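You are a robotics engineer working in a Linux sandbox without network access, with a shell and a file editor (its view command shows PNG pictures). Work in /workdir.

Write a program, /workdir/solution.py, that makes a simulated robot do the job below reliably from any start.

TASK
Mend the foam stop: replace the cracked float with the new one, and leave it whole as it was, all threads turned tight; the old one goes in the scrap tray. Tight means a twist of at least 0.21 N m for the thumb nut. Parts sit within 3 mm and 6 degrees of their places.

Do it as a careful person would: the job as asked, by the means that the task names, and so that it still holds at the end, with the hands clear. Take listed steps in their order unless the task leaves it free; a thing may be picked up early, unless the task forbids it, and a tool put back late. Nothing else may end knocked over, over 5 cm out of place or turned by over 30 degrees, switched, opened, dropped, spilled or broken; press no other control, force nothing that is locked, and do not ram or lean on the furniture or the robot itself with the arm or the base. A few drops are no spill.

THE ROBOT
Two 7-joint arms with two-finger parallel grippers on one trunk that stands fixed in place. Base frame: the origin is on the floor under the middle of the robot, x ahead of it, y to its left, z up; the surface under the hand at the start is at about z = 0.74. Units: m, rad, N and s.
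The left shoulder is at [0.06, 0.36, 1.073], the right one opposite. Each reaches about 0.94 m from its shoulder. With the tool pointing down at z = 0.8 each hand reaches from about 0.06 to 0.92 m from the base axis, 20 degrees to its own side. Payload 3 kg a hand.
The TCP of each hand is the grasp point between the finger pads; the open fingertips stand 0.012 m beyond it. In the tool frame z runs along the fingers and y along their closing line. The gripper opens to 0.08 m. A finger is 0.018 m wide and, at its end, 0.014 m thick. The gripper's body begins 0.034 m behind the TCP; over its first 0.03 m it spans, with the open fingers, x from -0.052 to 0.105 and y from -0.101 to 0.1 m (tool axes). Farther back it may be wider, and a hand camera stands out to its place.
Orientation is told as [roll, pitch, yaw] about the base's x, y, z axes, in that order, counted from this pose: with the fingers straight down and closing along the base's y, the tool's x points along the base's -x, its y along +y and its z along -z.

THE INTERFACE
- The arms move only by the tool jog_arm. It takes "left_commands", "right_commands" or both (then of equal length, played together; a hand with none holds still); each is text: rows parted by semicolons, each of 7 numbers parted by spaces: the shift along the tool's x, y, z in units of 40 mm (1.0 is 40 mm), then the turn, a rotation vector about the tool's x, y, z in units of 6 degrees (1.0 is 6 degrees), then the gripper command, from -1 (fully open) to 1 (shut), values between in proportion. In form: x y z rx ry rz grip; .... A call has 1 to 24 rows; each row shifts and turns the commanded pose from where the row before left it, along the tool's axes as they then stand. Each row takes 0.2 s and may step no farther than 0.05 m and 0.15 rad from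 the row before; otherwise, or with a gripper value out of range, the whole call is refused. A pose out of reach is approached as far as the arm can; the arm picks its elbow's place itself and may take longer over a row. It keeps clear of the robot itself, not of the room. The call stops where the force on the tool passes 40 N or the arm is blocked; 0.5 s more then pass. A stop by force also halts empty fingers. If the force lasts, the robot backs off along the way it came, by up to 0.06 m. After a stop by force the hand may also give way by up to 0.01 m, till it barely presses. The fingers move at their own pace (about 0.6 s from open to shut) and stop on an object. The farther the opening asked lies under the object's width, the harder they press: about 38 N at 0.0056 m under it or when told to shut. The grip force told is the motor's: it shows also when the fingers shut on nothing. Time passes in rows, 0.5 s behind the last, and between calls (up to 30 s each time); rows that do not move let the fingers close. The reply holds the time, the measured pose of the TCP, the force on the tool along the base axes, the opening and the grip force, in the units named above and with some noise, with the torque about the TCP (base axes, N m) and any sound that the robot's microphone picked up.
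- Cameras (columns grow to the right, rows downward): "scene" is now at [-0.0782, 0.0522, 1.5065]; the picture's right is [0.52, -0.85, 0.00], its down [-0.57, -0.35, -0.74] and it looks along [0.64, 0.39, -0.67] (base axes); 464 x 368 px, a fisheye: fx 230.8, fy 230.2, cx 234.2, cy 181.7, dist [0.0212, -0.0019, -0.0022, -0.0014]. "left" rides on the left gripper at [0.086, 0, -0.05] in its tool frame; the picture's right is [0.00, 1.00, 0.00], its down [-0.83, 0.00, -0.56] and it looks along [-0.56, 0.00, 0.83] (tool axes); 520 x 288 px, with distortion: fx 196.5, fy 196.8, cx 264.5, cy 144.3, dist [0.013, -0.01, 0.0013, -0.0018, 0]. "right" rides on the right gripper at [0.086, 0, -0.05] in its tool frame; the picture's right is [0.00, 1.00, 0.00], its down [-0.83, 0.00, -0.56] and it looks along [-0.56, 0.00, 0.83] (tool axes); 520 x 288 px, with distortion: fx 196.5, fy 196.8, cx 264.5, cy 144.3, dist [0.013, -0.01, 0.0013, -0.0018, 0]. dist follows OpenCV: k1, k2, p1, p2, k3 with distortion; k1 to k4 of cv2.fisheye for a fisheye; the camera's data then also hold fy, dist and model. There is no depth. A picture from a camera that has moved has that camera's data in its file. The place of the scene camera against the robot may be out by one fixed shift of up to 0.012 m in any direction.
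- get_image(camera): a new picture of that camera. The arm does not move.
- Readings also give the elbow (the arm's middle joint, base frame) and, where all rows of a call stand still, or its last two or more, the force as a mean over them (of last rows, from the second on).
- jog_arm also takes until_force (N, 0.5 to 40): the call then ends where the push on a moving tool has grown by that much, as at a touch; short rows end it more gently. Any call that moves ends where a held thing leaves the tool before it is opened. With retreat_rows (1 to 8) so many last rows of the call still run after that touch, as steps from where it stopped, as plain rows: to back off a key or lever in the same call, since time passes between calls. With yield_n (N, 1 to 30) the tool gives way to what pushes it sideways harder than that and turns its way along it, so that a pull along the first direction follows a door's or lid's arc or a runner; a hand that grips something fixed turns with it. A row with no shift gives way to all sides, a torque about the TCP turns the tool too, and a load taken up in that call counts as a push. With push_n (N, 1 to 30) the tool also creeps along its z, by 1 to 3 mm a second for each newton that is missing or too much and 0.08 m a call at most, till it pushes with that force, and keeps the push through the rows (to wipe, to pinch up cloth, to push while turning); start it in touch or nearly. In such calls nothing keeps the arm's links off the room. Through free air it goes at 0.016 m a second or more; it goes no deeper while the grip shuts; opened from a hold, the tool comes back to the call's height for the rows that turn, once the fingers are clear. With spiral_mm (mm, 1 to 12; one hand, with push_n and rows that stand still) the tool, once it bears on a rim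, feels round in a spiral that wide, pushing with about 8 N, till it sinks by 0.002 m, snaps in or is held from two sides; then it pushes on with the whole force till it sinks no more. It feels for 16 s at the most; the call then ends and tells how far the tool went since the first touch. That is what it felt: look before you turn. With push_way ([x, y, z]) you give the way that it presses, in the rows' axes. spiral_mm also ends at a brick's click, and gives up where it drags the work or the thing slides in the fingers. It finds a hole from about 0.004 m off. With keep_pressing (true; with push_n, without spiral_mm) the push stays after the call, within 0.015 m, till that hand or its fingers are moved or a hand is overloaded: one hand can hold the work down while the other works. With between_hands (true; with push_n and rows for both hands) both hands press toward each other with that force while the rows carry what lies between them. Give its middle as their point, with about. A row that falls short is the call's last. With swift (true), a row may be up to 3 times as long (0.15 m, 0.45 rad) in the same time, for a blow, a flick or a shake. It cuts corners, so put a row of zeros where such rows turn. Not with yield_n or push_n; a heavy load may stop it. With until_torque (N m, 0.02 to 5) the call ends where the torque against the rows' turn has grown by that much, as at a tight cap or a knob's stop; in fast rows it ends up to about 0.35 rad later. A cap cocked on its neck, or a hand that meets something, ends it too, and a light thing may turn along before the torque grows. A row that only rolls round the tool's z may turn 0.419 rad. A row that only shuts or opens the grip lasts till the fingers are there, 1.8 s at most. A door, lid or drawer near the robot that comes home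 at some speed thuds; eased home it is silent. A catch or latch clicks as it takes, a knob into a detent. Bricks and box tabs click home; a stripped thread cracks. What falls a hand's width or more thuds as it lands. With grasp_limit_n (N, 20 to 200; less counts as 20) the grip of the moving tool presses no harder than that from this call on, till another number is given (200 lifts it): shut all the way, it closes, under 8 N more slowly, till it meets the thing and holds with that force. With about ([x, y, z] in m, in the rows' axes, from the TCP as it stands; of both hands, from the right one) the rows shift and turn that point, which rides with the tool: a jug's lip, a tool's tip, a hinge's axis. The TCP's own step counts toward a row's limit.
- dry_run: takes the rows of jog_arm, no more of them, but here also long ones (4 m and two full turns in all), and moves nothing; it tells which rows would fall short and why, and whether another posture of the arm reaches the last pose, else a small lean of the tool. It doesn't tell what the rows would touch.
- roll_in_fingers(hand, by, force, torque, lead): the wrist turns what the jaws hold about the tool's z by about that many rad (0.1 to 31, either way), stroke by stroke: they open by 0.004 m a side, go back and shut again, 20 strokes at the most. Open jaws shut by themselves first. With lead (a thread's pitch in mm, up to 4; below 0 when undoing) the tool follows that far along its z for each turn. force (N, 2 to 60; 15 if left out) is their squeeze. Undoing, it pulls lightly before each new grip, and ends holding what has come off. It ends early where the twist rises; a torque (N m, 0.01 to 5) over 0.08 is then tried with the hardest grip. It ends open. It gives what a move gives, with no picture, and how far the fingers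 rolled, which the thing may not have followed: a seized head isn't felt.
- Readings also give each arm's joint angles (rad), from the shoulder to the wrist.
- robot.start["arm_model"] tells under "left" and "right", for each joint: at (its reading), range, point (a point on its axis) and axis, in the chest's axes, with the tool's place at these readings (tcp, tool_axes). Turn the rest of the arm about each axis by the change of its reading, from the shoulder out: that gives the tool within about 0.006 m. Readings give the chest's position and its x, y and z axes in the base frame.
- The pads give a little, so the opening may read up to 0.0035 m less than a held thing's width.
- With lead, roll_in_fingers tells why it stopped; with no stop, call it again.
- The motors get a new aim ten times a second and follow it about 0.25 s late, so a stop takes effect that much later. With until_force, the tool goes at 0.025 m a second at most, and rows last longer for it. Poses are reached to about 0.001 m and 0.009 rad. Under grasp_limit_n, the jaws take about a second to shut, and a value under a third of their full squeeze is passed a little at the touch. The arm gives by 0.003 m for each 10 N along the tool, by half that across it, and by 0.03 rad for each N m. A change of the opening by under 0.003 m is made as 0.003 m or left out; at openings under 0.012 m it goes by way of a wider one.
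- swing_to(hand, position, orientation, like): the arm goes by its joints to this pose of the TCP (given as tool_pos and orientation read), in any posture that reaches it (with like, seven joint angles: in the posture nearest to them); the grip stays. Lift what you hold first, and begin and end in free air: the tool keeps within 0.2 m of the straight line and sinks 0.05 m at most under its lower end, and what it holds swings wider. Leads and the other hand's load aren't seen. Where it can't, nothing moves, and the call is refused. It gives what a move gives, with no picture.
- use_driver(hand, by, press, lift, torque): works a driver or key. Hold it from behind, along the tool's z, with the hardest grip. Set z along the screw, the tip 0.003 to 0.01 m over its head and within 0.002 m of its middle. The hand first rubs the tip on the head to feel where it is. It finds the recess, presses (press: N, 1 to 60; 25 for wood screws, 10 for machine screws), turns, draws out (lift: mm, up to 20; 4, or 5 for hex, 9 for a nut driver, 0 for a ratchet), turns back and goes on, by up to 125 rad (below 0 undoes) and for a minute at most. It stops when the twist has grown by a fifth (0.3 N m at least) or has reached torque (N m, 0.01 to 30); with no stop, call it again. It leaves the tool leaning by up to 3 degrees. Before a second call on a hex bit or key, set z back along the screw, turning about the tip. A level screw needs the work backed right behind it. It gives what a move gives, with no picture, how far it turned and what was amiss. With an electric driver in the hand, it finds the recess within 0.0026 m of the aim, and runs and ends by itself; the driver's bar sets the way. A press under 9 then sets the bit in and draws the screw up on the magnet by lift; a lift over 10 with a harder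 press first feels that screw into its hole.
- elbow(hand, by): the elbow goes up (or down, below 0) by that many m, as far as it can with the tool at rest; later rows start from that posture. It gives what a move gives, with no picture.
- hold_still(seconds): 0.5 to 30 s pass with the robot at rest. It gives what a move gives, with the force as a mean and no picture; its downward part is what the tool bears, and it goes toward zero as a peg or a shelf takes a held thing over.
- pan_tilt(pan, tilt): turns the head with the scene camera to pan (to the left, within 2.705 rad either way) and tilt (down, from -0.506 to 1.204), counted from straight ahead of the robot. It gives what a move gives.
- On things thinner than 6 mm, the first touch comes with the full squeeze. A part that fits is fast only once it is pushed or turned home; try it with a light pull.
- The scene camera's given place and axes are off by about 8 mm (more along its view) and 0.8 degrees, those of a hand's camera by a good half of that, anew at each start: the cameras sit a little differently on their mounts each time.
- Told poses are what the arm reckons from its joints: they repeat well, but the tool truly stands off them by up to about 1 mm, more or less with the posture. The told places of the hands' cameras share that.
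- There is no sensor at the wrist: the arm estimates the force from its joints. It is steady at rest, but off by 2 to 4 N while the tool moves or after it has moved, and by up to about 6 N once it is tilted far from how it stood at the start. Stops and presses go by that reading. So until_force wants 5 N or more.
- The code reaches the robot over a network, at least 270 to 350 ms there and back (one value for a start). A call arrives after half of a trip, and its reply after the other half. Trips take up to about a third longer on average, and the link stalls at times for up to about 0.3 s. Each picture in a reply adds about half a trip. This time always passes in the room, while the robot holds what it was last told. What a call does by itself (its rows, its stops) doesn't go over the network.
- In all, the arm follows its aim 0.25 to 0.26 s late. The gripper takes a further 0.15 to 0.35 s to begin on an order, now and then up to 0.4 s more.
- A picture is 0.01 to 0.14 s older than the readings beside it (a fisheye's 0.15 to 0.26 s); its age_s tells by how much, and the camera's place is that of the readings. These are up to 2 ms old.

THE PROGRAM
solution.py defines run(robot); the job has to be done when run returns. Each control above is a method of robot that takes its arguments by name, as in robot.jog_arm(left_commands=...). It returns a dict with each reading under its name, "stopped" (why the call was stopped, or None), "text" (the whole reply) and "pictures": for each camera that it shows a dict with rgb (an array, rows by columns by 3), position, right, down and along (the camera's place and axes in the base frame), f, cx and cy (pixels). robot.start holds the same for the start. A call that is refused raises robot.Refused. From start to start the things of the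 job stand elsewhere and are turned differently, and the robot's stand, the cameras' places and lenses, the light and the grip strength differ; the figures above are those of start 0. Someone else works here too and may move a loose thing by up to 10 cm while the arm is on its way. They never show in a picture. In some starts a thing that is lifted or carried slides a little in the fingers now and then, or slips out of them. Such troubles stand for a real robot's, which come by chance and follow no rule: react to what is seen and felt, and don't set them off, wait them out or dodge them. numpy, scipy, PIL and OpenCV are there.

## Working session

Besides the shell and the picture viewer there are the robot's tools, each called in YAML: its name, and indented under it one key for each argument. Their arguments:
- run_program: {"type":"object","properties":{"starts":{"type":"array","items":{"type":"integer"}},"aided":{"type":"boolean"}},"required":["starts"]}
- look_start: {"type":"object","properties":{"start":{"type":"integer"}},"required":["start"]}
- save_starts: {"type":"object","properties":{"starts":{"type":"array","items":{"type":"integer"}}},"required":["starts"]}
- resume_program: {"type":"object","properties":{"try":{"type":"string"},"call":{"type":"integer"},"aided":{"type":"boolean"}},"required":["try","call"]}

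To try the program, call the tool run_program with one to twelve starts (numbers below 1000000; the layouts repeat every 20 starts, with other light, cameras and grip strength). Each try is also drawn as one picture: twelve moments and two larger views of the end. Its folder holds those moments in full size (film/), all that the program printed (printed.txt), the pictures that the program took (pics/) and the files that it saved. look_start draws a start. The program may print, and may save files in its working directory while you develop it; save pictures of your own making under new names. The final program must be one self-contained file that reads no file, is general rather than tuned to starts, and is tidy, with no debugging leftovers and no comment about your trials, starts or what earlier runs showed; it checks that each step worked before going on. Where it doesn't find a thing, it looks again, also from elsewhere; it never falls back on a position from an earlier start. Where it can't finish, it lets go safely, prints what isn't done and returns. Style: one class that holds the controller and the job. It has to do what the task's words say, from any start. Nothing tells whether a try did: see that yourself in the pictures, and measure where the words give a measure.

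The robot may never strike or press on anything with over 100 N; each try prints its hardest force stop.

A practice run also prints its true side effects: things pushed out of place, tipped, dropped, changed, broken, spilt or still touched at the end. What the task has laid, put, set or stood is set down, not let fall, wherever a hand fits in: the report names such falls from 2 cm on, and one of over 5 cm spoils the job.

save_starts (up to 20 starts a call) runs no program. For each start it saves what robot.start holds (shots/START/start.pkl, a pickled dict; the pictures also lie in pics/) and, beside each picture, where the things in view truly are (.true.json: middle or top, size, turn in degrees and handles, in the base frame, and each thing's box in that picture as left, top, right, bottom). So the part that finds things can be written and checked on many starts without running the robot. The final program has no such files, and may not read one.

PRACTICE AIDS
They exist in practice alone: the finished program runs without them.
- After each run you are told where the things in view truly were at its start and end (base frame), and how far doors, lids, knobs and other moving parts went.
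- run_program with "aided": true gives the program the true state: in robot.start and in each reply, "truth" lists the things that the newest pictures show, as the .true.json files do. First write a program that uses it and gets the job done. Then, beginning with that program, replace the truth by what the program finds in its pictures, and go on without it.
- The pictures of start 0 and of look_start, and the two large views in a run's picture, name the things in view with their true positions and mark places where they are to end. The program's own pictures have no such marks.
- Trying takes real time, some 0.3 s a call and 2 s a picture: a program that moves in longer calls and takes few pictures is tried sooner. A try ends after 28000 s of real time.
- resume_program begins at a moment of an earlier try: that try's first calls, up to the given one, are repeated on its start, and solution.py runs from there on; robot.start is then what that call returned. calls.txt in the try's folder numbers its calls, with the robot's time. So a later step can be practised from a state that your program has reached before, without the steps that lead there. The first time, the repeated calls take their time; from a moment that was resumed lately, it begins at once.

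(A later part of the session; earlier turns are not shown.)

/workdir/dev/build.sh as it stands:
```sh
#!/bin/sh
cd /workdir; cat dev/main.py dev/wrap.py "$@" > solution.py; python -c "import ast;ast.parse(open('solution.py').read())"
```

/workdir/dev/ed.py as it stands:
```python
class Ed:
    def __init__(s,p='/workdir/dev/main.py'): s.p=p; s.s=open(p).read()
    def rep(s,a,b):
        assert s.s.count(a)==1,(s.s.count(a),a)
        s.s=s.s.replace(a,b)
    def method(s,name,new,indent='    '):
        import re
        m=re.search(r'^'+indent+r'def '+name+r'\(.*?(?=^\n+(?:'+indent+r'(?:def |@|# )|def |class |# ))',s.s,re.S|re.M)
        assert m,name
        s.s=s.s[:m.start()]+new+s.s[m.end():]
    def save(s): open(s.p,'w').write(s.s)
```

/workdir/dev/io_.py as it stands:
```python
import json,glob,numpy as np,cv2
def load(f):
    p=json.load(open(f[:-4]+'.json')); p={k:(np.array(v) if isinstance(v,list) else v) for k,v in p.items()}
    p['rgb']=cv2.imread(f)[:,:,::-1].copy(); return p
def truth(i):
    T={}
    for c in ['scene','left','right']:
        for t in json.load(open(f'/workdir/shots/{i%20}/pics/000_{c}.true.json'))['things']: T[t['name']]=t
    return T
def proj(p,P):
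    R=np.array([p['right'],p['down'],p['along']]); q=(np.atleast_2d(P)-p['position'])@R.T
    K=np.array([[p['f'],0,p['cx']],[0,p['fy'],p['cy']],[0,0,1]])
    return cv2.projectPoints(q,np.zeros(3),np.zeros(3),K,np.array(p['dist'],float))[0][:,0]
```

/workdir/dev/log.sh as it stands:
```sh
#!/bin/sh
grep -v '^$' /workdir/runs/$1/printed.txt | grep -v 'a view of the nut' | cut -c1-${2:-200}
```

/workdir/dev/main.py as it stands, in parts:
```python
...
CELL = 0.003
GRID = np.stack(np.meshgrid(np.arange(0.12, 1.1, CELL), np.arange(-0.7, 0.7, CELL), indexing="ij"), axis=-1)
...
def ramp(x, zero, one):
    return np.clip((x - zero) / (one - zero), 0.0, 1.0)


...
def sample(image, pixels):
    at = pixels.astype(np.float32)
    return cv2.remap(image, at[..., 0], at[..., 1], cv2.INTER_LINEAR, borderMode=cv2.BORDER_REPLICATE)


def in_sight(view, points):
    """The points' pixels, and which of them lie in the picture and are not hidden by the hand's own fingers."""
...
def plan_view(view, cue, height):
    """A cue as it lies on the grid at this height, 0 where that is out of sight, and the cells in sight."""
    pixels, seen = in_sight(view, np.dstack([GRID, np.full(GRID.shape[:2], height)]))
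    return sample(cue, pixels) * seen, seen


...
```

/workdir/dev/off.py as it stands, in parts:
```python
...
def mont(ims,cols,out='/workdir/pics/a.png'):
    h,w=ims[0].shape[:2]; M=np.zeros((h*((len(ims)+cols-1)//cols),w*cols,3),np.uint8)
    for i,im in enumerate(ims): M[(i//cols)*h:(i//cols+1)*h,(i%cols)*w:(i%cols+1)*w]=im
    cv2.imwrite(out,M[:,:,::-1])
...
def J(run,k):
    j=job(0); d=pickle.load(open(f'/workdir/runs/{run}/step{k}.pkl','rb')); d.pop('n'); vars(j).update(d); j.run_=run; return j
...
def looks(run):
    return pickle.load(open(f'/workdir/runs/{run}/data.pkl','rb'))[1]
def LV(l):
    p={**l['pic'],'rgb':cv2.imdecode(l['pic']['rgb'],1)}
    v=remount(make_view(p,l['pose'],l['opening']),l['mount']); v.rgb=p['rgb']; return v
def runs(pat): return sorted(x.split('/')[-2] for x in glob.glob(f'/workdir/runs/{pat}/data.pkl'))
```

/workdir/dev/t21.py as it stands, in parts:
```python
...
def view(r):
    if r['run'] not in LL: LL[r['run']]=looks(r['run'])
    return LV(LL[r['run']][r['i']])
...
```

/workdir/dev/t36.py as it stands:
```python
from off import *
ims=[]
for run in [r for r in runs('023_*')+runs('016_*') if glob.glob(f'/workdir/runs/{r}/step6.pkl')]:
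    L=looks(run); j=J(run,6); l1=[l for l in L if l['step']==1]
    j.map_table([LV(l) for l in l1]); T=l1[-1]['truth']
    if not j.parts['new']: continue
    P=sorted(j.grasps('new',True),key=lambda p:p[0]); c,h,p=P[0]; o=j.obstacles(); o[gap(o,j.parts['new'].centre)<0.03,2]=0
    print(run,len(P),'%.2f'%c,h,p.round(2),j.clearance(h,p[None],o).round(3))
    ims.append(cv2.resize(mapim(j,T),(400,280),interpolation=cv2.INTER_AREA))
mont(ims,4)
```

```bash
cd /workdir/dev; cat > t37.py <<'EOF'
from off import *
ims=[]
def mask(cells, operation, size):
    return cv2.morphologyEx(cells.astype(np.uint8), operation, np.ones((int(size / CELL) | 1,) * 2, np.uint8))
for run in [r for r in runs('023_*')+runs('016_*') if glob.glob(f'/workdir/runs/{r}/step6.pkl')]:
    L=looks(run); j=J(run,6); l1=[l for l in L if l['step']==1]
    views=[LV(l) for l in l1]
    plans, seen = zip(*(plan_view(view, view.cues['wood'], j.table) for view in views))
    sh=np.sum(plans,axis=0)/np.maximum(np.sum(seen,axis=0),1)
    wood=mask(sh>0.45,cv2.MORPH_OPEN,0.03)
    prof=wood.mean(axis=1)
    print(run,' '.join('%2d'%(100*p) for p in prof[:110:5]))
    rg=[]
    for v in views:
        px,s=in_sight(v,np.dstack([GRID,np.full(GRID.shape[:2],j.table)]))
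        rg.append((sample(v.rgb,px)*s[...,None]).astype(float))
    im=(np.sum(rg,axis=0)/np.maximum(np.sum(seen,axis=0),1)[...,None]).astype(np.uint8)
    cs,_=cv2.findContours(wood,cv2.RETR_LIST,cv2.CHAIN_APPROX_NONE); im=np.ascontiguousarray(im); cv2.drawContours(im,cs,-1,(0,255,0),1)
    im=np.ascontiguousarray(cv2.resize(im[::-1,::-1],(400,280),interpolation=cv2.INTER_AREA)); cv2.putText(im,run,(5,15),0,0.5,(255,255,255))
    ims.append(im)
mont(ims,4)
EOF
python t37.py
```

```text
023_start72  0  0  0  0 53 57 68 88 90 90 92 92 93 92 91 90 93 93 93 93 93 93
023_start73  9  9  7  6 64 65 65 75 87 86 86 88 88 88 88 87 85 86 88 88 88 88
023_start74  5  5 20 42 62 65 68 69 57 49 88 93 93 93 93 93 93 93 93 93 93 93
023_start75  0  0  0 36 61 63 78 90 90 89 88 90 90 90 90 90 90 90 90 90 90 90
023_start76  4  5  5  5  5 23 23 28 28 23 19  4  3  0  0  0 13 93 93 93 93 93
023_start77  0  0  0  0 32 34 34 34 31 19  5  4  0 30 94 94 94 94 94 93 93 93
023_start78  0  0  0  0 52 55 59 86 88 87 86 89 89 89 89 89 89 89 89 89 89 86
023_start79  0  0  0  0 44 51 56 85 86 86 86 88 88 88 88 88 88 88 88 88 88 88
023_start80  0  0  0  8 52 60 64 86 86 88 88 88 88 88 88 88 89 89 88 88 89 89
023_start81  0  0  0  0  0 14 23 22 20 14  5  0  0  4 91 91 91 91 91 91 91 91
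023_start82  0  0  0  0 16 18 20 20 18 10  4  2  0  9 91 91 91 91 91 92 92 92
023_start83  4  4  4 11 49 68 71 70 67 46 20  3  5 10 88 89 89 89 89 89 89 89
016_start40  0  0  0  0 59 61 61 83 88 87 87 88 88 88 88 88 89 89 88 88 89 89
016_start42  5  5  4  4 43 48 50 53 48 35 20  2  0 70 94 94 94 94 94 94 94 94
016_start43  0  0  0  0 27 60 61 59 58 47  9  4  0  0 88 89 89 89 89 89 89 89
016_start44  0  0  0  0 56 59 60 88 88 87 86 89 89 89 89 89 89 89 87 86 87 89
016_start46  0  0  9 39 60 61 67 84 84 86 86 86 86 86 87 87 87 87 87 85 83 85
016_start47  0  5  5  5 32 36 35 36 35 29  6  0  0 26 88 88 88 88 88 88 88 88
016_start48  0  0  0  2 38 50 55 55 50 30  6  3  4 41 90 90 90 90 90 90 90 90
016_start49  0  0  4 46 51 50 59 84 84 84 84 85 85 85 84 84 85 85 84 82 81 75
016_start50  2  2 30 36 60 60 62 57 38 79 73 92 92 93 93 93 93 93 93 93 93 93
016_start51  2  2  0  0 29 34 34 33 31 19 43 89 89 89 89 89 88 88 88 88 88 88
016_start52  0  0 14 32 58 58 80 86 87 87 89 90 91 92 90 90 92 93 93 93 92 92
```

View /workdir/pics/a.png

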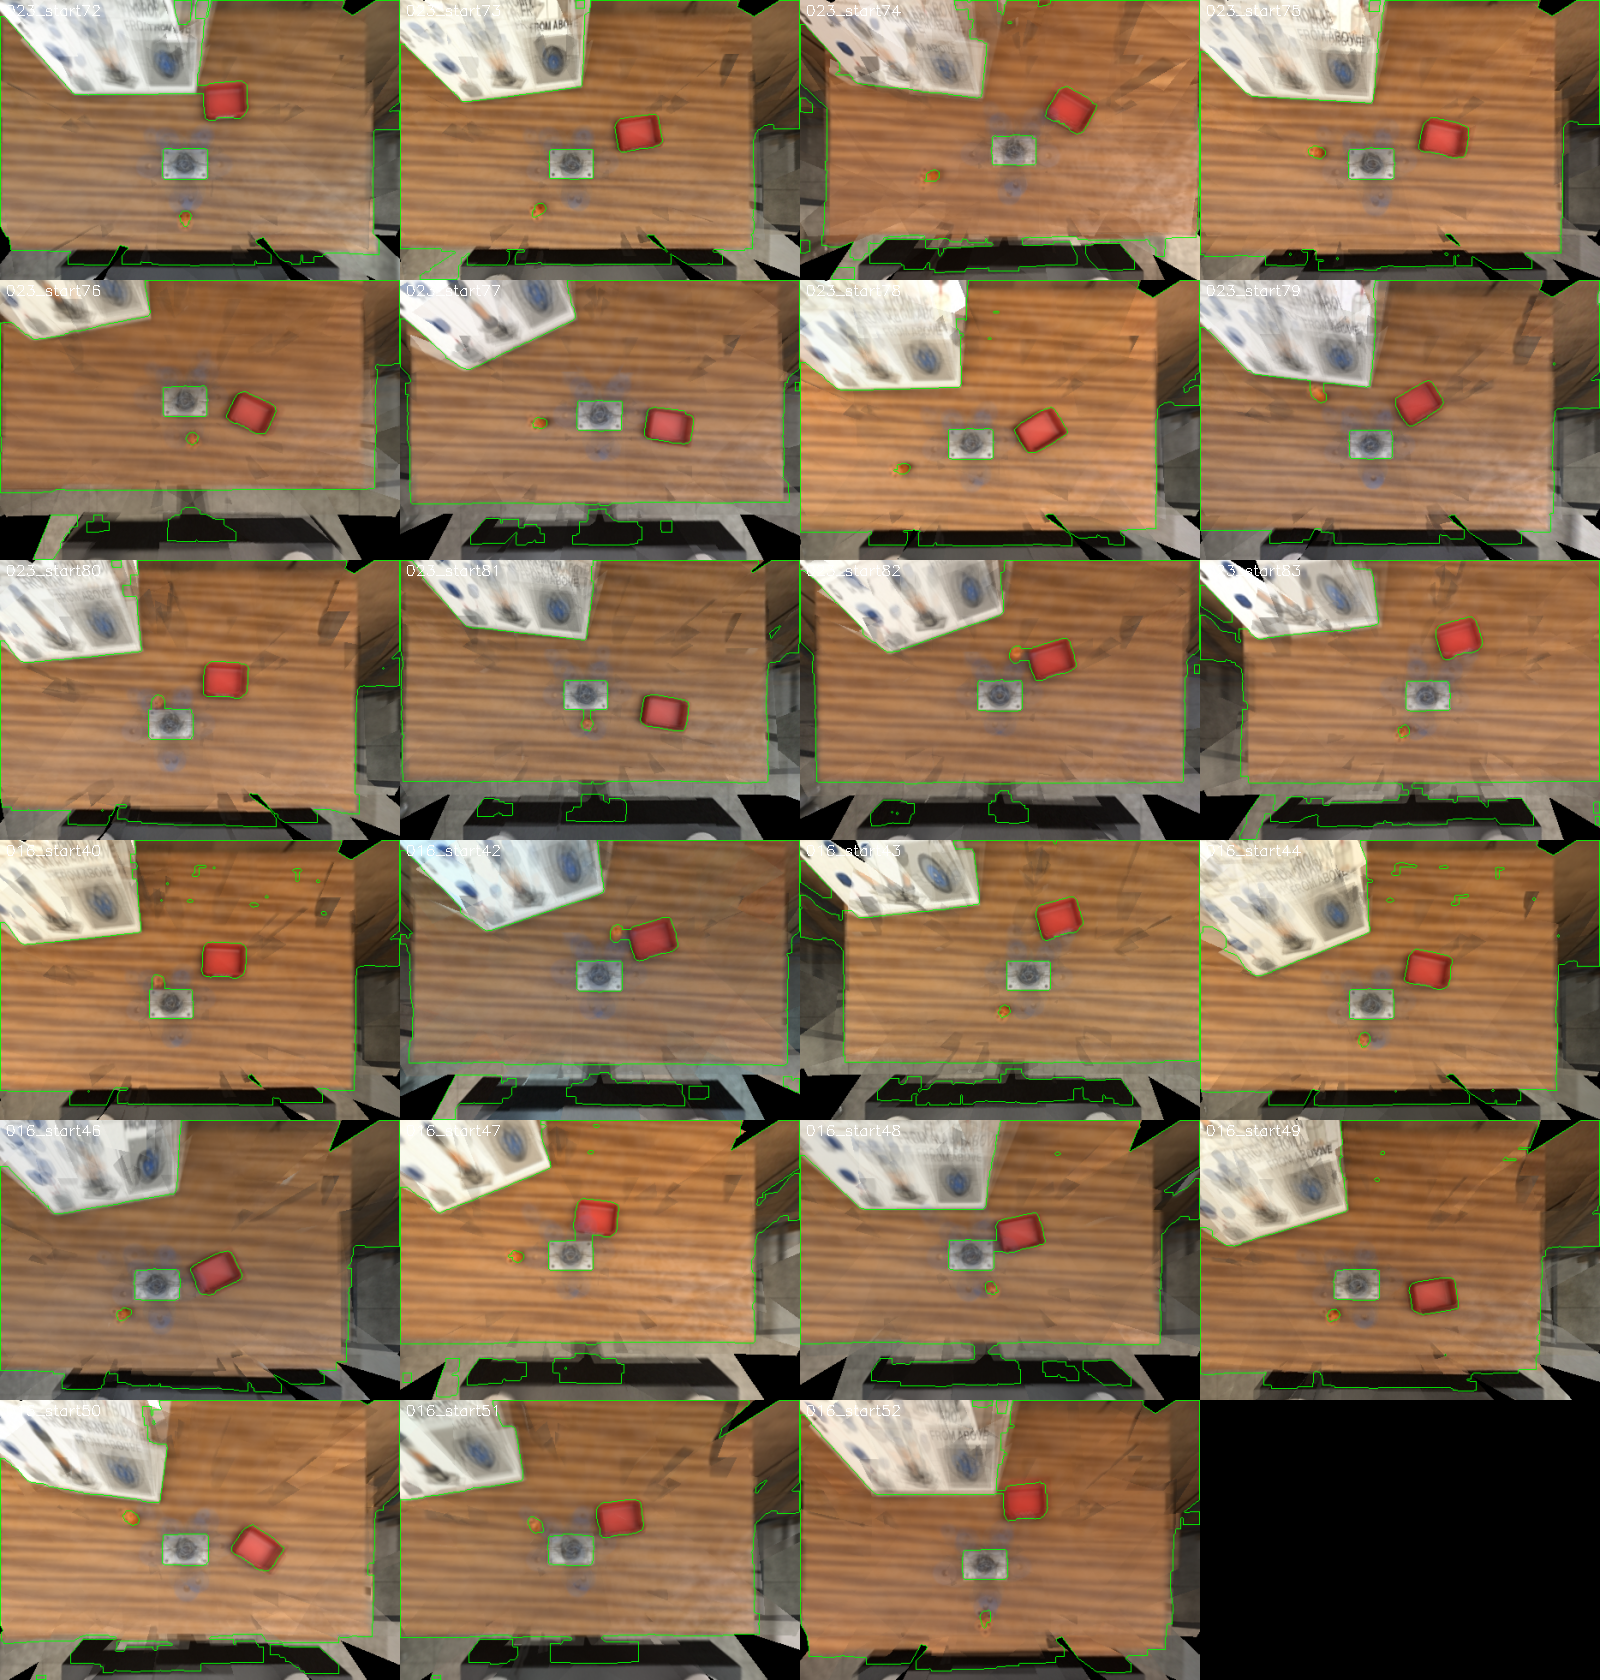

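```bash
cd /workdir/dev; cp main.py main_e7.py; python - <<'EOF'
from ed import Ed
e=Ed()
e.rep('''        "wood": ramp(a + b, 0.25, 0.4) * ramp(np.abs(a - b), 0.25, 0.17) * ramp(a + b, 1.1, 0.95),
''','''        "wood": ramp(a + b, 0.25, 0.4) * ramp(np.abs(a - b), 0.25, 0.17) * ramp(a + b, 1.1, 0.95) * (shade > 0.3),
''')
e.rep('''wood.mean(axis=1) > 0.15)''','''wood.mean(axis=1) > 0.45)''')
e.save()
EOF
python t37.py; cp ../pics/a.png ../pics/b.png; python t36.py
```

```text
023_start72  0  0  0  0  0  0  7 85 88 89 92 92 93 92 91 90 93 93 93 93 93 93
023_start73  9  9  7  6  5  3  4 33 85 86 86 88 88 88 88 87 85 86 88 88 88 88
023_start74  5  5  5  0  0  2  7  9 17 25 86 93 93 93 93 93 93 93 93 93 93 93
023_start75  0  0  0  0  0  0 42 88 88 89 88 90 90 90 90 90 90 90 90 90 90 90
023_start76  4  5  5  5  5  5  5  6  7  7  6  0  0  0  0  0 13 93 93 93 93 93
023_start77  0  0  0  0  0  0  0  0  0  0  0  0  0 21 94 94 94 94 94 93 93 93
023_start78  0  0  0  0  0  0  0 83 86 87 86 89 89 89 89 89 89 89 89 89 89 86
023_start79  0  0  0  0  0  0  0 77 85 86 86 88 88 88 88 88 88 88 88 88 88 88
023_start80  0  0  0  0  0  0  2 70 85 88 87 88 88 88 88 88 89 89 88 88 89 89
023_start81  0  0  0  0  0  0  0  0  0  0  0  0  0  0 91 91 91 91 91 91 91 91
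023_start82  0  0  0  0  0  0  0  0  0  0  0  0  0  2 91 91 91 91 91 92 92 92
023_start83  4  4  4  4  5  5  6  7  6  4  4  0  0  7 88 89 89 89 89 89 89 89
016_start40  0  0  0  0  0  0  0 62 86 87 87 88 88 88 88 88 89 89 88 88 89 89
016_start42  5  5  4  4  4  5  5  8 10 10  8  0  0 68 94 94 94 94 94 94 94 94
016_start43  0  0  0  0  0  0  0  0  0  0  0  0  0  0 88 89 89 89 89 89 89 89
016_start44  0  0  0  0  0  0  0 76 86 87 86 89 89 89 89 89 89 89 87 86 87 89
016_start46  0  0  0  0  0  0 43 76 84 86 86 86 86 86 87 87 87 87 87 85 83 85
016_start47  0  5  5  5  7  7  5  4  3  3  0  0  0 23 88 88 88 88 88 88 88 88
016_start48  0  0  0  0  0  0  0  0  0  0  0  0  0 31 90 90 90 90 90 90 90 90
016_start49  0  0  0  0  0  0 17 84 84 84 84 85 85 85 84 84 85 85 84 82 81 75
016_start50  2  2  0  0  0  0  0  0  0 49 73 92 92 93 93 93 93 93 93 93 93 93
016_start51  2  2  0  0  0  0  0  0  0  0 30 89 89 89 89 89 88 88 88 88 88 88
016_start52  0  0  0  0  0  0 41 82 86 87 89 90 91 92 90 90 92 93 93 93 92 92
023_start72 96 0.12 right [0.34 0.05 0.77 0.   0.87 3.06] [0.035]
023_start73 163 0.11 right [0.37 0.21 0.77 0.   0.87 2.91] [0.068]
023_start74 125 0.40 left [ 0.48  0.22  0.77  0.    0.87 -0.05] [0.035]
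023_start75 143 0.48 left [0.56 0.27 0.77 0.   0.87 0.61] [0.036]
023_start76 60 0.50 left [ 0.55  0.03  0.77  0.    0.87 -2.43] [0.031]
023_start77 162 0.67 left [ 0.6   0.2   0.77  0.    0.87 -0.82] [0.029]
023_start78 150 0.30 left [ 0.44  0.33  0.77  0.    0.87 -0.33] [0.03]
023_start79 31 1.34 left [ 0.69  0.27  0.77  0.    0.87 -2.76] [0.03]
023_start80 79 0.90 left [0.59 0.15 0.77 0.   0.87 0.66] [0.019]
023_start81 32 0.94 right [0.53 0.04 0.77 0.   0.87 2.28] [0.014]
023_start82 68 3.88 left [ 0.76 -0.05  0.77  0.    0.87  1.3 ] [0.005]
023_start83 82 1.40 left [ 0.5  -0.02  0.77  0.    0.87 -2.28] [0.012]
016_start40 78 0.88 left [0.59 0.14 0.77 0.   0.87 0.66] [0.02]
016_start42 73 3.57 right [ 0.76 -0.05  0.77  0.    0.87 -1.16] [0.002]
016_start43 77 0.04 right [ 0.5  -0.02  0.77  0.    0.87  2.49] [0.039]
016_start44 107 0.06 right [0.41 0.12 0.77 0.   0.87 2.52] [0.042]
016_start47 151 0.84 left [0.62 0.29 0.77 0.   0.87 0.65] [0.053]
016_start49 110 0.60 right [0.42 0.23 0.77 0.   0.87 2.59] [0.042]
016_start50 53 0.77 left [ 0.67  0.22  0.77  0.    0.87 -2.57] [0.024]
016_start51 112 1.20 left [0.66 0.21 0.77 0.   0.87 1.07] [0.017]
016_start52 86 0.14 right [0.34 0.05 0.77 0.   0.87 3.06] [0.027]
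```

View /workdir/pics/a.png

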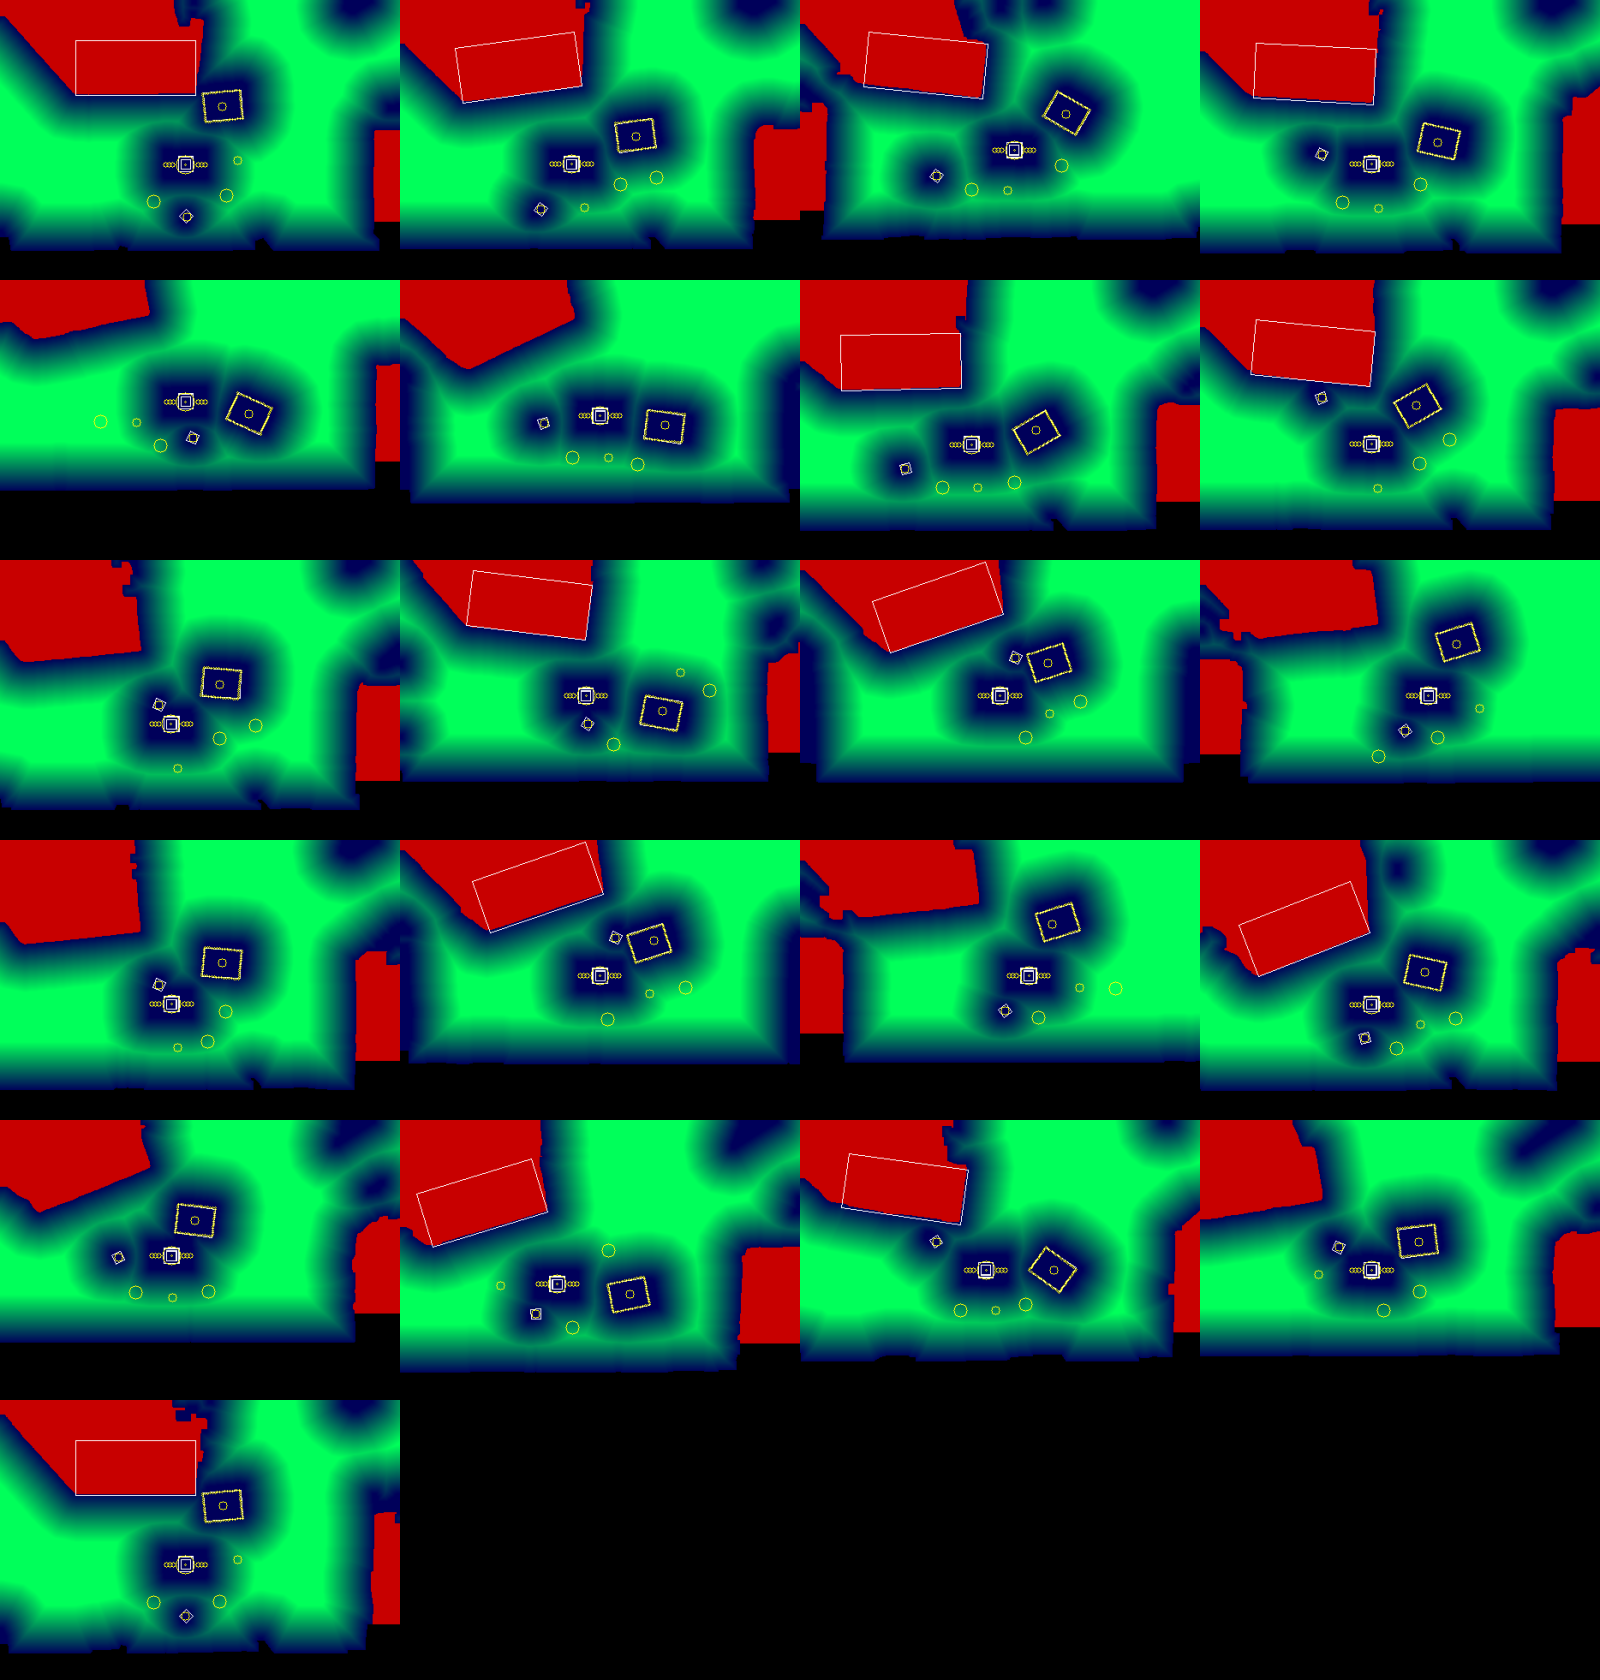

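```bash
cd /workdir/dev; awk 'length>120{print FILENAME": "FNR": "length}' main.py; cp main.py main_024.py; ./build.sh
```

```text
main.py: 389: 121
main.py: 595: 121
```

run_program:
  starts: [119,116,101,102,103,104,105,106,107,108,109,110]

```text
start 119: the program ran to its end; ended at 781 s after 236 calls; force stops 0; side effects: none; picture: runs/024_start119/film.png
truly, at the start (base frame, m): new float middle [0.687, 0.276, 0.759], turned -70.0 degrees; sight tube middle [0.525, 0.1, 0.825], turned -90.0 degrees; chamber head middle [0.525, 0.1, 0.87], turned -90.0 degrees; thumb nut middle [0.525, 0.1, 0.893], turned -90.0 degrees; cracked float middle [0.525, 0.1, 0.812], turned -90.0 degrees; fob scrap top [0.66, -0.061, 0.744], turned -59.0 degrees; scrap tray middle [0.66, -0.061, 0.754], turned -59.0 degrees
truly, at the end (base frame, m): new float middle [0.525, 0.099, 0.812], turned -52.0 degrees; sight tube middle [0.525, 0.101, 0.825], turned -60.0 degrees; chamber head middle [0.524, 0.1, 0.87], turned -135.0 degrees; thumb nut middle [0.525, 0.1, 0.893], turned -154.0 degrees; cracked float middle [0.655, -0.059, 0.763], turned -93.0 degrees; fob scrap top [0.66, -0.061, 0.744], turned -59.0 degrees

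start 116: the program ran to its end; ended at 789 s after 240 calls; force stops 0; side effects: none; picture: runs/024_start116/film.png
truly, at the start (base frame, m): new float middle [0.548, 0.025, 0.759], turned -114.0 degrees; sight tube middle [0.675, 0.05, 0.825], turned -90.0 degrees; chamber head middle [0.675, 0.05, 0.87], turned -90.0 degrees; thumb nut middle [0.675, 0.05, 0.893], turned -90.0 degrees; cracked float middle [0.675, 0.05, 0.812], turned -90.0 degrees; fob scrap top [0.634, -0.171, 0.744], turned -116.0 degrees; scrap tray middle [0.634, -0.171, 0.754], turned -116.0 degrees
truly, at the end (base frame, m): new float middle [0.674, 0.05, 0.812], turned -103.0 degrees; sight tube middle [0.675, 0.049, 0.825], turned -89.0 degrees; chamber head middle [0.676, 0.05, 0.87], turned -106.0 degrees; thumb nut middle [0.675, 0.05, 0.893], turned -108.0 degrees; cracked float middle [0.635, -0.172, 0.763], turned -93.0 degrees; fob scrap top [0.634, -0.171, 0.744], turned -116.0 degrees

start 101: the program ran to its end; ended at 779 s after 234 calls; force stops 0; side effects: none; picture: runs/024_start101/film.png
truly, at the start (base frame, m): new float middle [0.526, 0.045, 0.759], turned 146.0 degrees; sight tube middle [0.625, 0.05, 0.825], turned -90.0 degrees; chamber head middle [0.625, 0.05, 0.87], turned -90.0 degrees; thumb nut middle [0.625, 0.05, 0.893], turned -90.0 degrees; cracked float middle [0.625, 0.05, 0.812], turned -90.0 degrees; fob scrap top [0.564, -0.214, 0.744], turned -99.0 degrees; scrap tray middle [0.564, -0.214, 0.754], turned -99.0 degrees
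truly, at the end (base frame, m): new float middle [0.624, 0.049, 0.812], turned 151.0 degrees; sight tube middle [0.625, 0.05, 0.825], turned -108.0 degrees; chamber head middle [0.625, 0.051, 0.87], turned -90.0 degrees; thumb nut middle [0.625, 0.05, 0.893], turned -130.0 degrees; cracked float middle [0.569, -0.214, 0.763], turned 116.0 degrees; fob scrap top [0.564, -0.214, 0.744], turned -99.0 degrees

start 102: the program ran to its end; ended at 766 s after 243 calls; force stops 0; side effects: none; picture: runs/024_start102/film.png
truly, at the start (base frame, m): new float middle [0.758, -0.054, 0.759], turned 158.0 degrees; sight tube middle [0.625, 0.0, 0.825], turned -90.0 degrees; chamber head middle [0.625, 0.0, 0.87], turned -90.0 degrees; thumb nut middle [0.625, 0.0, 0.893], turned -90.0 degrees; cracked float middle [0.625, 0.0, 0.812], turned -90.0 degrees; fob scrap top [0.741, -0.172, 0.744], turned -73.0 degrees
truly, at the end (base frame, m): new float middle [0.625, 0.0, 0.812], turned 141.0 degrees; sight tube middle [0.625, 0.0, 0.825], turned -75.0 degrees; chamber head middle [0.626, 0.0, 0.87], turned -105.0 degrees; thumb nut middle [0.625, 0.0, 0.893], turned -137.0 degrees; cracked float middle [0.738, -0.169, 0.763], turned -92.0 degrees; fob scrap top [0.741, -0.171, 0.744], turned -73.0 degrees

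start 103: the program ran to its end; ended at 753 s after 233 calls; force stops 0; side effects: none; picture: runs/024_start103/film.png
truly, at the start (base frame, m): new float middle [0.502, -0.017, 0.759], turned 36.0 degrees; sight tube middle [0.625, -0.1, 0.825], turned -90.0 degrees; chamber head middle [0.625, -0.1, 0.87], turned -90.0 degrees; thumb nut middle [0.625, -0.1, 0.893], turned -90.0 degrees; cracked float middle [0.625, -0.1, 0.812], turned -90.0 degrees; fob scrap top [0.812, -0.202, 0.744], turned -74.0 degrees
truly, at the end (base frame, m): new float middle [0.625, -0.099, 0.812], turned 9.0 degrees; sight tube middle [0.625, -0.1, 0.825], turned -89.0 degrees; chamber head middle [0.626, -0.1, 0.87], turned -105.0 degrees; thumb nut middle [0.625, -0.1, 0.893], turned -141.0 degrees; cracked float middle [0.807, -0.197, 0.763], turned -43.0 degrees; fob scrap top [0.812, -0.202, 0.744], turned -74.0 degrees

start 104: the program ran to its end; ended at 739 s after 230 calls; force stops 0; side effects: none; picture: runs/024_start104/film.png
truly, at the start (base frame, m): new float middle [0.406, 0.124, 0.759], turned 107.0 degrees; sight tube middle [0.525, 0.1, 0.825], turned -90.0 degrees; chamber head middle [0.525, 0.1, 0.87], turned -90.0 degrees; thumb nut middle [0.525, 0.1, 0.893], turned -90.0 degrees; cracked float middle [0.525, 0.1, 0.812], turned -90.0 degrees; fob scrap top [0.636, -0.088, 0.744], turned -102.0 degrees; leaflet middle [0.789, 0.335, 0.873], turned -69.0 degrees; scrap tray middle [0.636, -0.088, 0.754], turned -102.0 degrees
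truly, at the end (base frame, m): new float middle [0.524, 0.1, 0.812], turned 111.0 degrees; sight tube middle [0.525, 0.1, 0.825], turned -75.0 degrees; chamber head middle [0.524, 0.1, 0.87], turned -150.0 degrees; thumb nut middle [0.525, 0.1, 0.893], turned -177.0 degrees; cracked float middle [0.631, -0.089, 0.763], turned -79.0 degrees; fob scrap top [0.636, -0.088, 0.744], turned -102.0 degrees

start 105: the program ran to its end; ended at 512 s after 197 calls; force stops 0; side effects: fob tube is still touched; picture: runs/024_start105/film.png
truly, at the start (base frame, m): new float middle [0.521, 0.212, 0.759], turned -112.0 degrees; sight tube middle [0.525, 0.05, 0.825], turned -90.0 degrees; chamber head middle [0.525, 0.05, 0.87], turned -90.0 degrees; thumb nut middle [0.525, 0.05, 0.893], turned -90.0 degrees; cracked float middle [0.525, 0.05, 0.812], turned -90.0 degrees; fob scrap top [0.523, -0.22, 0.744], turned -68.0 degrees; leaflet middle [0.786, 0.192, 0.873], turned -63.0 degrees; scrap tray middle [0.523, -0.22, 0.754], turned -68.0 degrees
truly, at the end (base frame, m): new float middle [0.521, 0.212, 0.759], turned -112.0 degrees; sight tube middle [0.199, 0.327, 0.755], turned -97.0 degrees; chamber head middle [0.394, -0.07, 0.753], turned -90.0 degrees; thumb nut middle [0.371, 0.058, 0.75], turned -92.0 degrees; cracked float middle [0.525, 0.05, 0.812], turned -90.0 degrees; fob scrap top [0.523, -0.22, 0.744], turned -68.0 degrees

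start 106: the program ran to its end; ended at 596 s after 230 calls; force stops 0; side effects: none; picture: runs/024_start106/film.png
truly, at the start (base frame, m): new float middle [0.427, 0.257, 0.759], turned -119.0 degrees; sight tube middle [0.525, 0.15, 0.825], turned -90.0 degrees; chamber head middle [0.525, 0.15, 0.87], turned -90.0 degrees; thumb nut middle [0.525, 0.15, 0.893], turned -90.0 degrees; cracked float middle [0.525, 0.15, 0.812], turned -90.0 degrees; fob scrap top [0.561, -0.041, 0.744], turned -64.0 degrees; scrap tray middle [0.561, -0.041, 0.754], turned -64.0 degrees
truly, at the end (base frame, m): new float middle [0.427, 0.257, 0.759], turned -119.0 degrees; sight tube middle [0.415, -0.091, 0.78], turned -131.0 degrees; chamber head middle [0.393, 0.056, 0.753], turned -87.0 degrees; thumb nut middle [0.561, 0.329, 0.75], turned -63.0 degrees; cracked float middle [0.526, 0.142, 0.907], turned -91.0 degrees; fob scrap top [0.561, -0.041, 0.744], turned -64.0 degrees

start 107: the program ran to its end; ended at 774 s after 248 calls; force stops 0; side effects: none; picture: runs/024_start107/film.png
truly, at the start (base frame, m): new float middle [0.619, 0.286, 0.759], turned -152.0 degrees; sight tube middle [0.625, 0.1, 0.825], turned -90.0 degrees; chamber head middle [0.625, 0.1, 0.87], turned -90.0 degrees; thumb nut middle [0.625, 0.1, 0.893], turned -90.0 degrees; cracked float middle [0.625, 0.1, 0.812], turned -90.0 degrees; fob scrap top [0.747, 0.016, 0.744], turned -97.0 degrees
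truly, at the end (base frame, m): new float middle [0.624, 0.101, 0.812], turned 26.0 degrees; sight tube middle [0.625, 0.1, 0.825], turned -75.0 degrees; chamber head middle [0.625, 0.1, 0.87], turned -90.0 degrees; thumb nut middle [0.625, 0.1, 0.893], turned -118.0 degrees; cracked float middle [0.741, -0.002, 0.763], turned -107.0 degrees; fob scrap top [0.747, 0.015, 0.744], turned -97.0 degrees

start 108: the program ran to its end; ended at 806 s after 259 calls; force stops 0; side effects: none; picture: runs/024_start108/film.png
truly, at the start (base frame, m): new float middle [0.514, 0.033, 0.759], turned 84.0 degrees; sight tube middle [0.625, 0.1, 0.825], turned -90.0 degrees; chamber head middle [0.625, 0.1, 0.87], turned -90.0 degrees; thumb nut middle [0.625, 0.1, 0.893], turned -90.0 degrees; cracked float middle [0.625, 0.1, 0.812], turned -90.0 degrees; fob scrap top [0.695, -0.059, 0.744], turned -78.0 degrees; scrap tray middle [0.695, -0.059, 0.754], turned -78.0 degrees
truly, at the end (base frame, m): new float middle [0.625, 0.099, 0.812], turned 65.0 degrees; sight tube middle [0.625, 0.1, 0.825], turned -94.0 degrees; chamber head middle [0.625, 0.1, 0.87], turned -101.0 degrees; thumb nut middle [0.625, 0.1, 0.893], turned -110.0 degrees; cracked float middle [0.695, -0.06, 0.763], turned -88.0 degrees; fob scrap top [0.695, -0.059, 0.744], turned -78.0 degrees

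start 109: the program ran to its end; ended at 767 s after 245 calls; force stops 0; side effects: none; picture: runs/024_start109/film.png
truly, at the start (base frame, m): new float middle [0.421, 0.225, 0.759], turned -87.0 degrees; sight tube middle [0.525, 0.15, 0.825], turned -90.0 degrees; chamber head middle [0.525, 0.15, 0.87], turned -90.0 degrees; thumb nut middle [0.525, 0.15, 0.893], turned -90.0 degrees; cracked float middle [0.525, 0.15, 0.812], turned -90.0 degrees; fob scrap top [0.488, -0.101, 0.744], turned -80.0 degrees; scrap tray middle [0.488, -0.101, 0.754], turned -80.0 degrees; leaflet middle [0.81, 0.413, 0.873], turned -73.0 degrees
truly, at the end (base frame, m): new float middle [0.524, 0.151, 0.812], turned -97.0 degrees; sight tube middle [0.525, 0.15, 0.825], turned -157.0 degrees; chamber head middle [0.526, 0.151, 0.87], turned -111.0 degrees; thumb nut middle [0.525, 0.15, 0.893], turned 179.0 degrees; cracked float middle [0.496, -0.098, 0.763], turned 119.0 degrees; fob scrap top [0.488, -0.101, 0.744], turned -80.0 degrees

start 110: the program ran to its end; ended at 754 s after 238 calls; force stops 0; side effects: none; picture: runs/024_start110/film.png
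truly, at the start (base frame, m): new float middle [0.675, 0.224, 0.759], turned 122.0 degrees; sight tube middle [0.575, 0.05, 0.825], turned -90.0 degrees; chamber head middle [0.575, 0.05, 0.87], turned -90.0 degrees; thumb nut middle [0.575, 0.05, 0.893], turned -90.0 degrees; cracked float middle [0.575, 0.05, 0.812], turned -90.0 degrees; fob scrap top [0.577, -0.184, 0.744], turned -124.0 degrees; scrap tray middle [0.577, -0.184, 0.754], turned -124.0 degrees; leaflet middle [0.859, 0.333, 0.873], turned -98.0 degrees
truly, at the end (base frame, m): new float middle [0.575, 0.049, 0.812], turned 135.0 degrees; sight tube middle [0.575, 0.051, 0.825], turned -75.0 degrees; chamber head middle [0.575, 0.051, 0.87], turned -90.0 degrees; thumb nut middle [0.575, 0.05, 0.893], turned -123.0 degrees; cracked float middle [0.57, -0.179, 0.763], turned -109.0 degrees; fob scrap top [0.577, -0.184, 0.744], turned -124.0 degrees
```

```bash
cd /workdir/dev; ./log.sh 024_start105 230 | sed -n '/=== step 4/,$p'; for r in ../runs/024_*; do echo $r $(grep -c 'Trying again' $r/printed.txt) $(grep 'nip_up' $r/printed.txt | sed 's/.*: //') $(grep -v '^$' $r/printed.txt | grep -E 'mended|Stopped'); done
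```

```text
=== step 4 at call 83
[83 t=321] pick tube False
[84 t=321]   choose the sight tube: right [0.5237 0.0497 0.8481 0.     0.87   2.5562] cost [0.91] of 42
[88 t=333]   lower right: by 0.1084 touched False z 0.8478 F [-0.5, -0.2, 0.4]
[91 t=338]   inspect : tube sc 0.36 0.57 c [-17.1522   0.      14.1203] ax [ 0.765   0.     -0.6441]
[91 t=338] put_aside 
[92 t=338]   choose a free place for the sight tube: right [0.3933 0.1819 0.8018 0.     0.87   2.8525] cost [1.57] of 291
   [93 t=342] jog_arm stopped: stopped in row 8 (right hand): the held thing left the tool; the commanded pose is now the measured one
Trying again: the sight tube has slipped out of the fingers.
[93 t=342] recover 
[95 t=346] search sight tube
[96 t=346]   choose a place to look from: right [0.3422 0.1882 0.9593 0.     0.3    2.8213] cost [0.02] of 42
[100 t=349]   choose a place to look from: right [0.2851 0.1201 0.9593 0.     0.3    2.8409] cost [0.1] of 42
[103 t=352]   choose a place to look from: right [0.4849 0.1197 0.9593 0.     0.3    2.8482] cost [0.31] of 42
[108 t=363]   choose a place to look from: left [ 0.415   0.3302  0.9593  0.      0.3    -0.2963] cost [0.21] of 42
[112 t=368]   choose a place to look from: left [ 0.5486  0.282   0.9593  0.      0.3    -1.5912] cost [0.24] of 30
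[117 t=378]   choose a place to look from: right [ 0.4135 -0.1257  0.9593  0.      0.3     0.3649] cost [0.34] of 42
[121 t=384]   choose a place to look from: right [ 0.6125 -0.1232  0.9593  0.      0.3     0.4049] cost [0.23] of 42
[126 t=392]   choose a place to look from: left [ 0.6881  0.072   0.9593  0.      0.3    -2.7166] cost [0.98] of 12
[132 t=407]   choose a place to look from: right [ 0.7003 -0.1036  0.9593  0.      0.3     2.3898] cost [0.79] of 42
[136 t=413]   choose a place to look from: right [ 0.4174 -0.3915  0.9593  0.      0.3     0.1247] cost [0.72] of 42
[139 t=419]   choose a place to look from: right [ 0.6169 -0.3878  0.9593  0.      0.3     0.1803] cost [0.15] of 42
[142 t=423]   choose a place to look from: right [ 0.7195 -0.3393  0.9593  0.      0.3     2.0365] cost [0.34] of 42
[147 t=435]   choose a place to look from: left [ 0.4779  0.1271  0.8888  0.      0.5    -0.5084] cost [0.38] of 42
[151 t=442]   choose a place to look from: left [ 0.4107  0.0456  0.8888  0.      0.5    -0.7309] cost [0.15] of 42
[156 t=446]   choose a place to look from: left [ 0.5118  0.028   0.8888  0.      0.5    -2.0586] cost [0.26] of 37
[161 t=453]   choose a place to look from: left [ 0.4191  0.3068  0.8888  0.      0.5    -0.5581] cost [0.5] of 42
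[166 t=461]   choose a place to look from: left [ 0.5483  0.2685  0.8888  0.      0.5    -1.5912] cost [0.22] of 25
[171 t=470]   choose a place to look from: right [ 0.4261 -0.1209  0.8888  0.      0.5     0.3649] cost [0.34] of 42
[175 t=477]   choose a place to look from: right [ 0.5384 -0.0693  0.8888  0.      0.5     1.7139] cost [0.24] of 42
[178 t=481]   choose a place to look from: right [0.6687 0.0948 0.8888 0.     0.5    3.206 ] cost [0.71] of 12
[183 t=488]   choose a place to look from: right [ 0.6781 -0.1116  0.8888  0.      0.5     2.6516] cost [0.38] of 31
[186 t=492]   choose a place to look from: right [ 0.415  -0.3508  0.8888  0.      0.5     0.6483] cost [0.63] of 37
[189 t=497]   choose a place to look from: right [ 0.6121 -0.3472  0.8888  0.      0.5     0.7039] cost [0.17] of 33
[192 t=500]   choose a place to look from: right [ 0.7134 -0.3272  0.8888  0.      0.5     2.0365] cost [0.3] of 35
Stopped: the sight tube is nowhere to be seen. Not done: taking off the tube, scrapping the cracked float, fitting the new float, refitting the tube, refitting the head, refitting the nut, tightening the nut.
[194 t=504] clear_hands 
[194 t=504] recover 
../runs/024_start101 0 0.387 The foam stop is mended, and the cracked float lies in the scrap tray.
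../runs/024_start102 0 0.233 The foam stop is mended, and the cracked float lies in the scrap tray.
../runs/024_start103 0 0.273 The foam stop is mended, and the cracked float lies in the scrap tray.
../runs/024_start104 0 0.540 The foam stop is mended, and the cracked float lies in the scrap tray.
../runs/024_start105 1 Stopped: the sight tube is nowhere to be seen. Not done: taking off the tube, scrapping the cracked float, fitting the new float, refitting the tube, refitting the head, refitting the nut, tightening the nut.
../runs/024_start106 1 Stopped: the cracked float is nowhere to be seen. Not done: scrapping the cracked float, fitting the new float, refitting the tube, refitting the head, refitting the nut, tightening the nut.
../runs/024_start107 1 0.357 The foam stop is mended, and the cracked float lies in the scrap tray.
../runs/024_start108 1 0.327 The foam stop is mended, and the cracked float lies in the scrap tray.
../runs/024_start109 0 0.540 The foam stop is mended, and the cracked float lies in the scrap tray.
../runs/024_start110 0 0.700 The foam stop is mended, and the cracked float lies in the scrap tray.
../runs/024_start116 0 0.470 The foam stop is mended, and the cracked float lies in the scrap tray.
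../runs/024_start119 0 0.580 The foam stop is mended, and the cracked float lies in the scrap tray.
```

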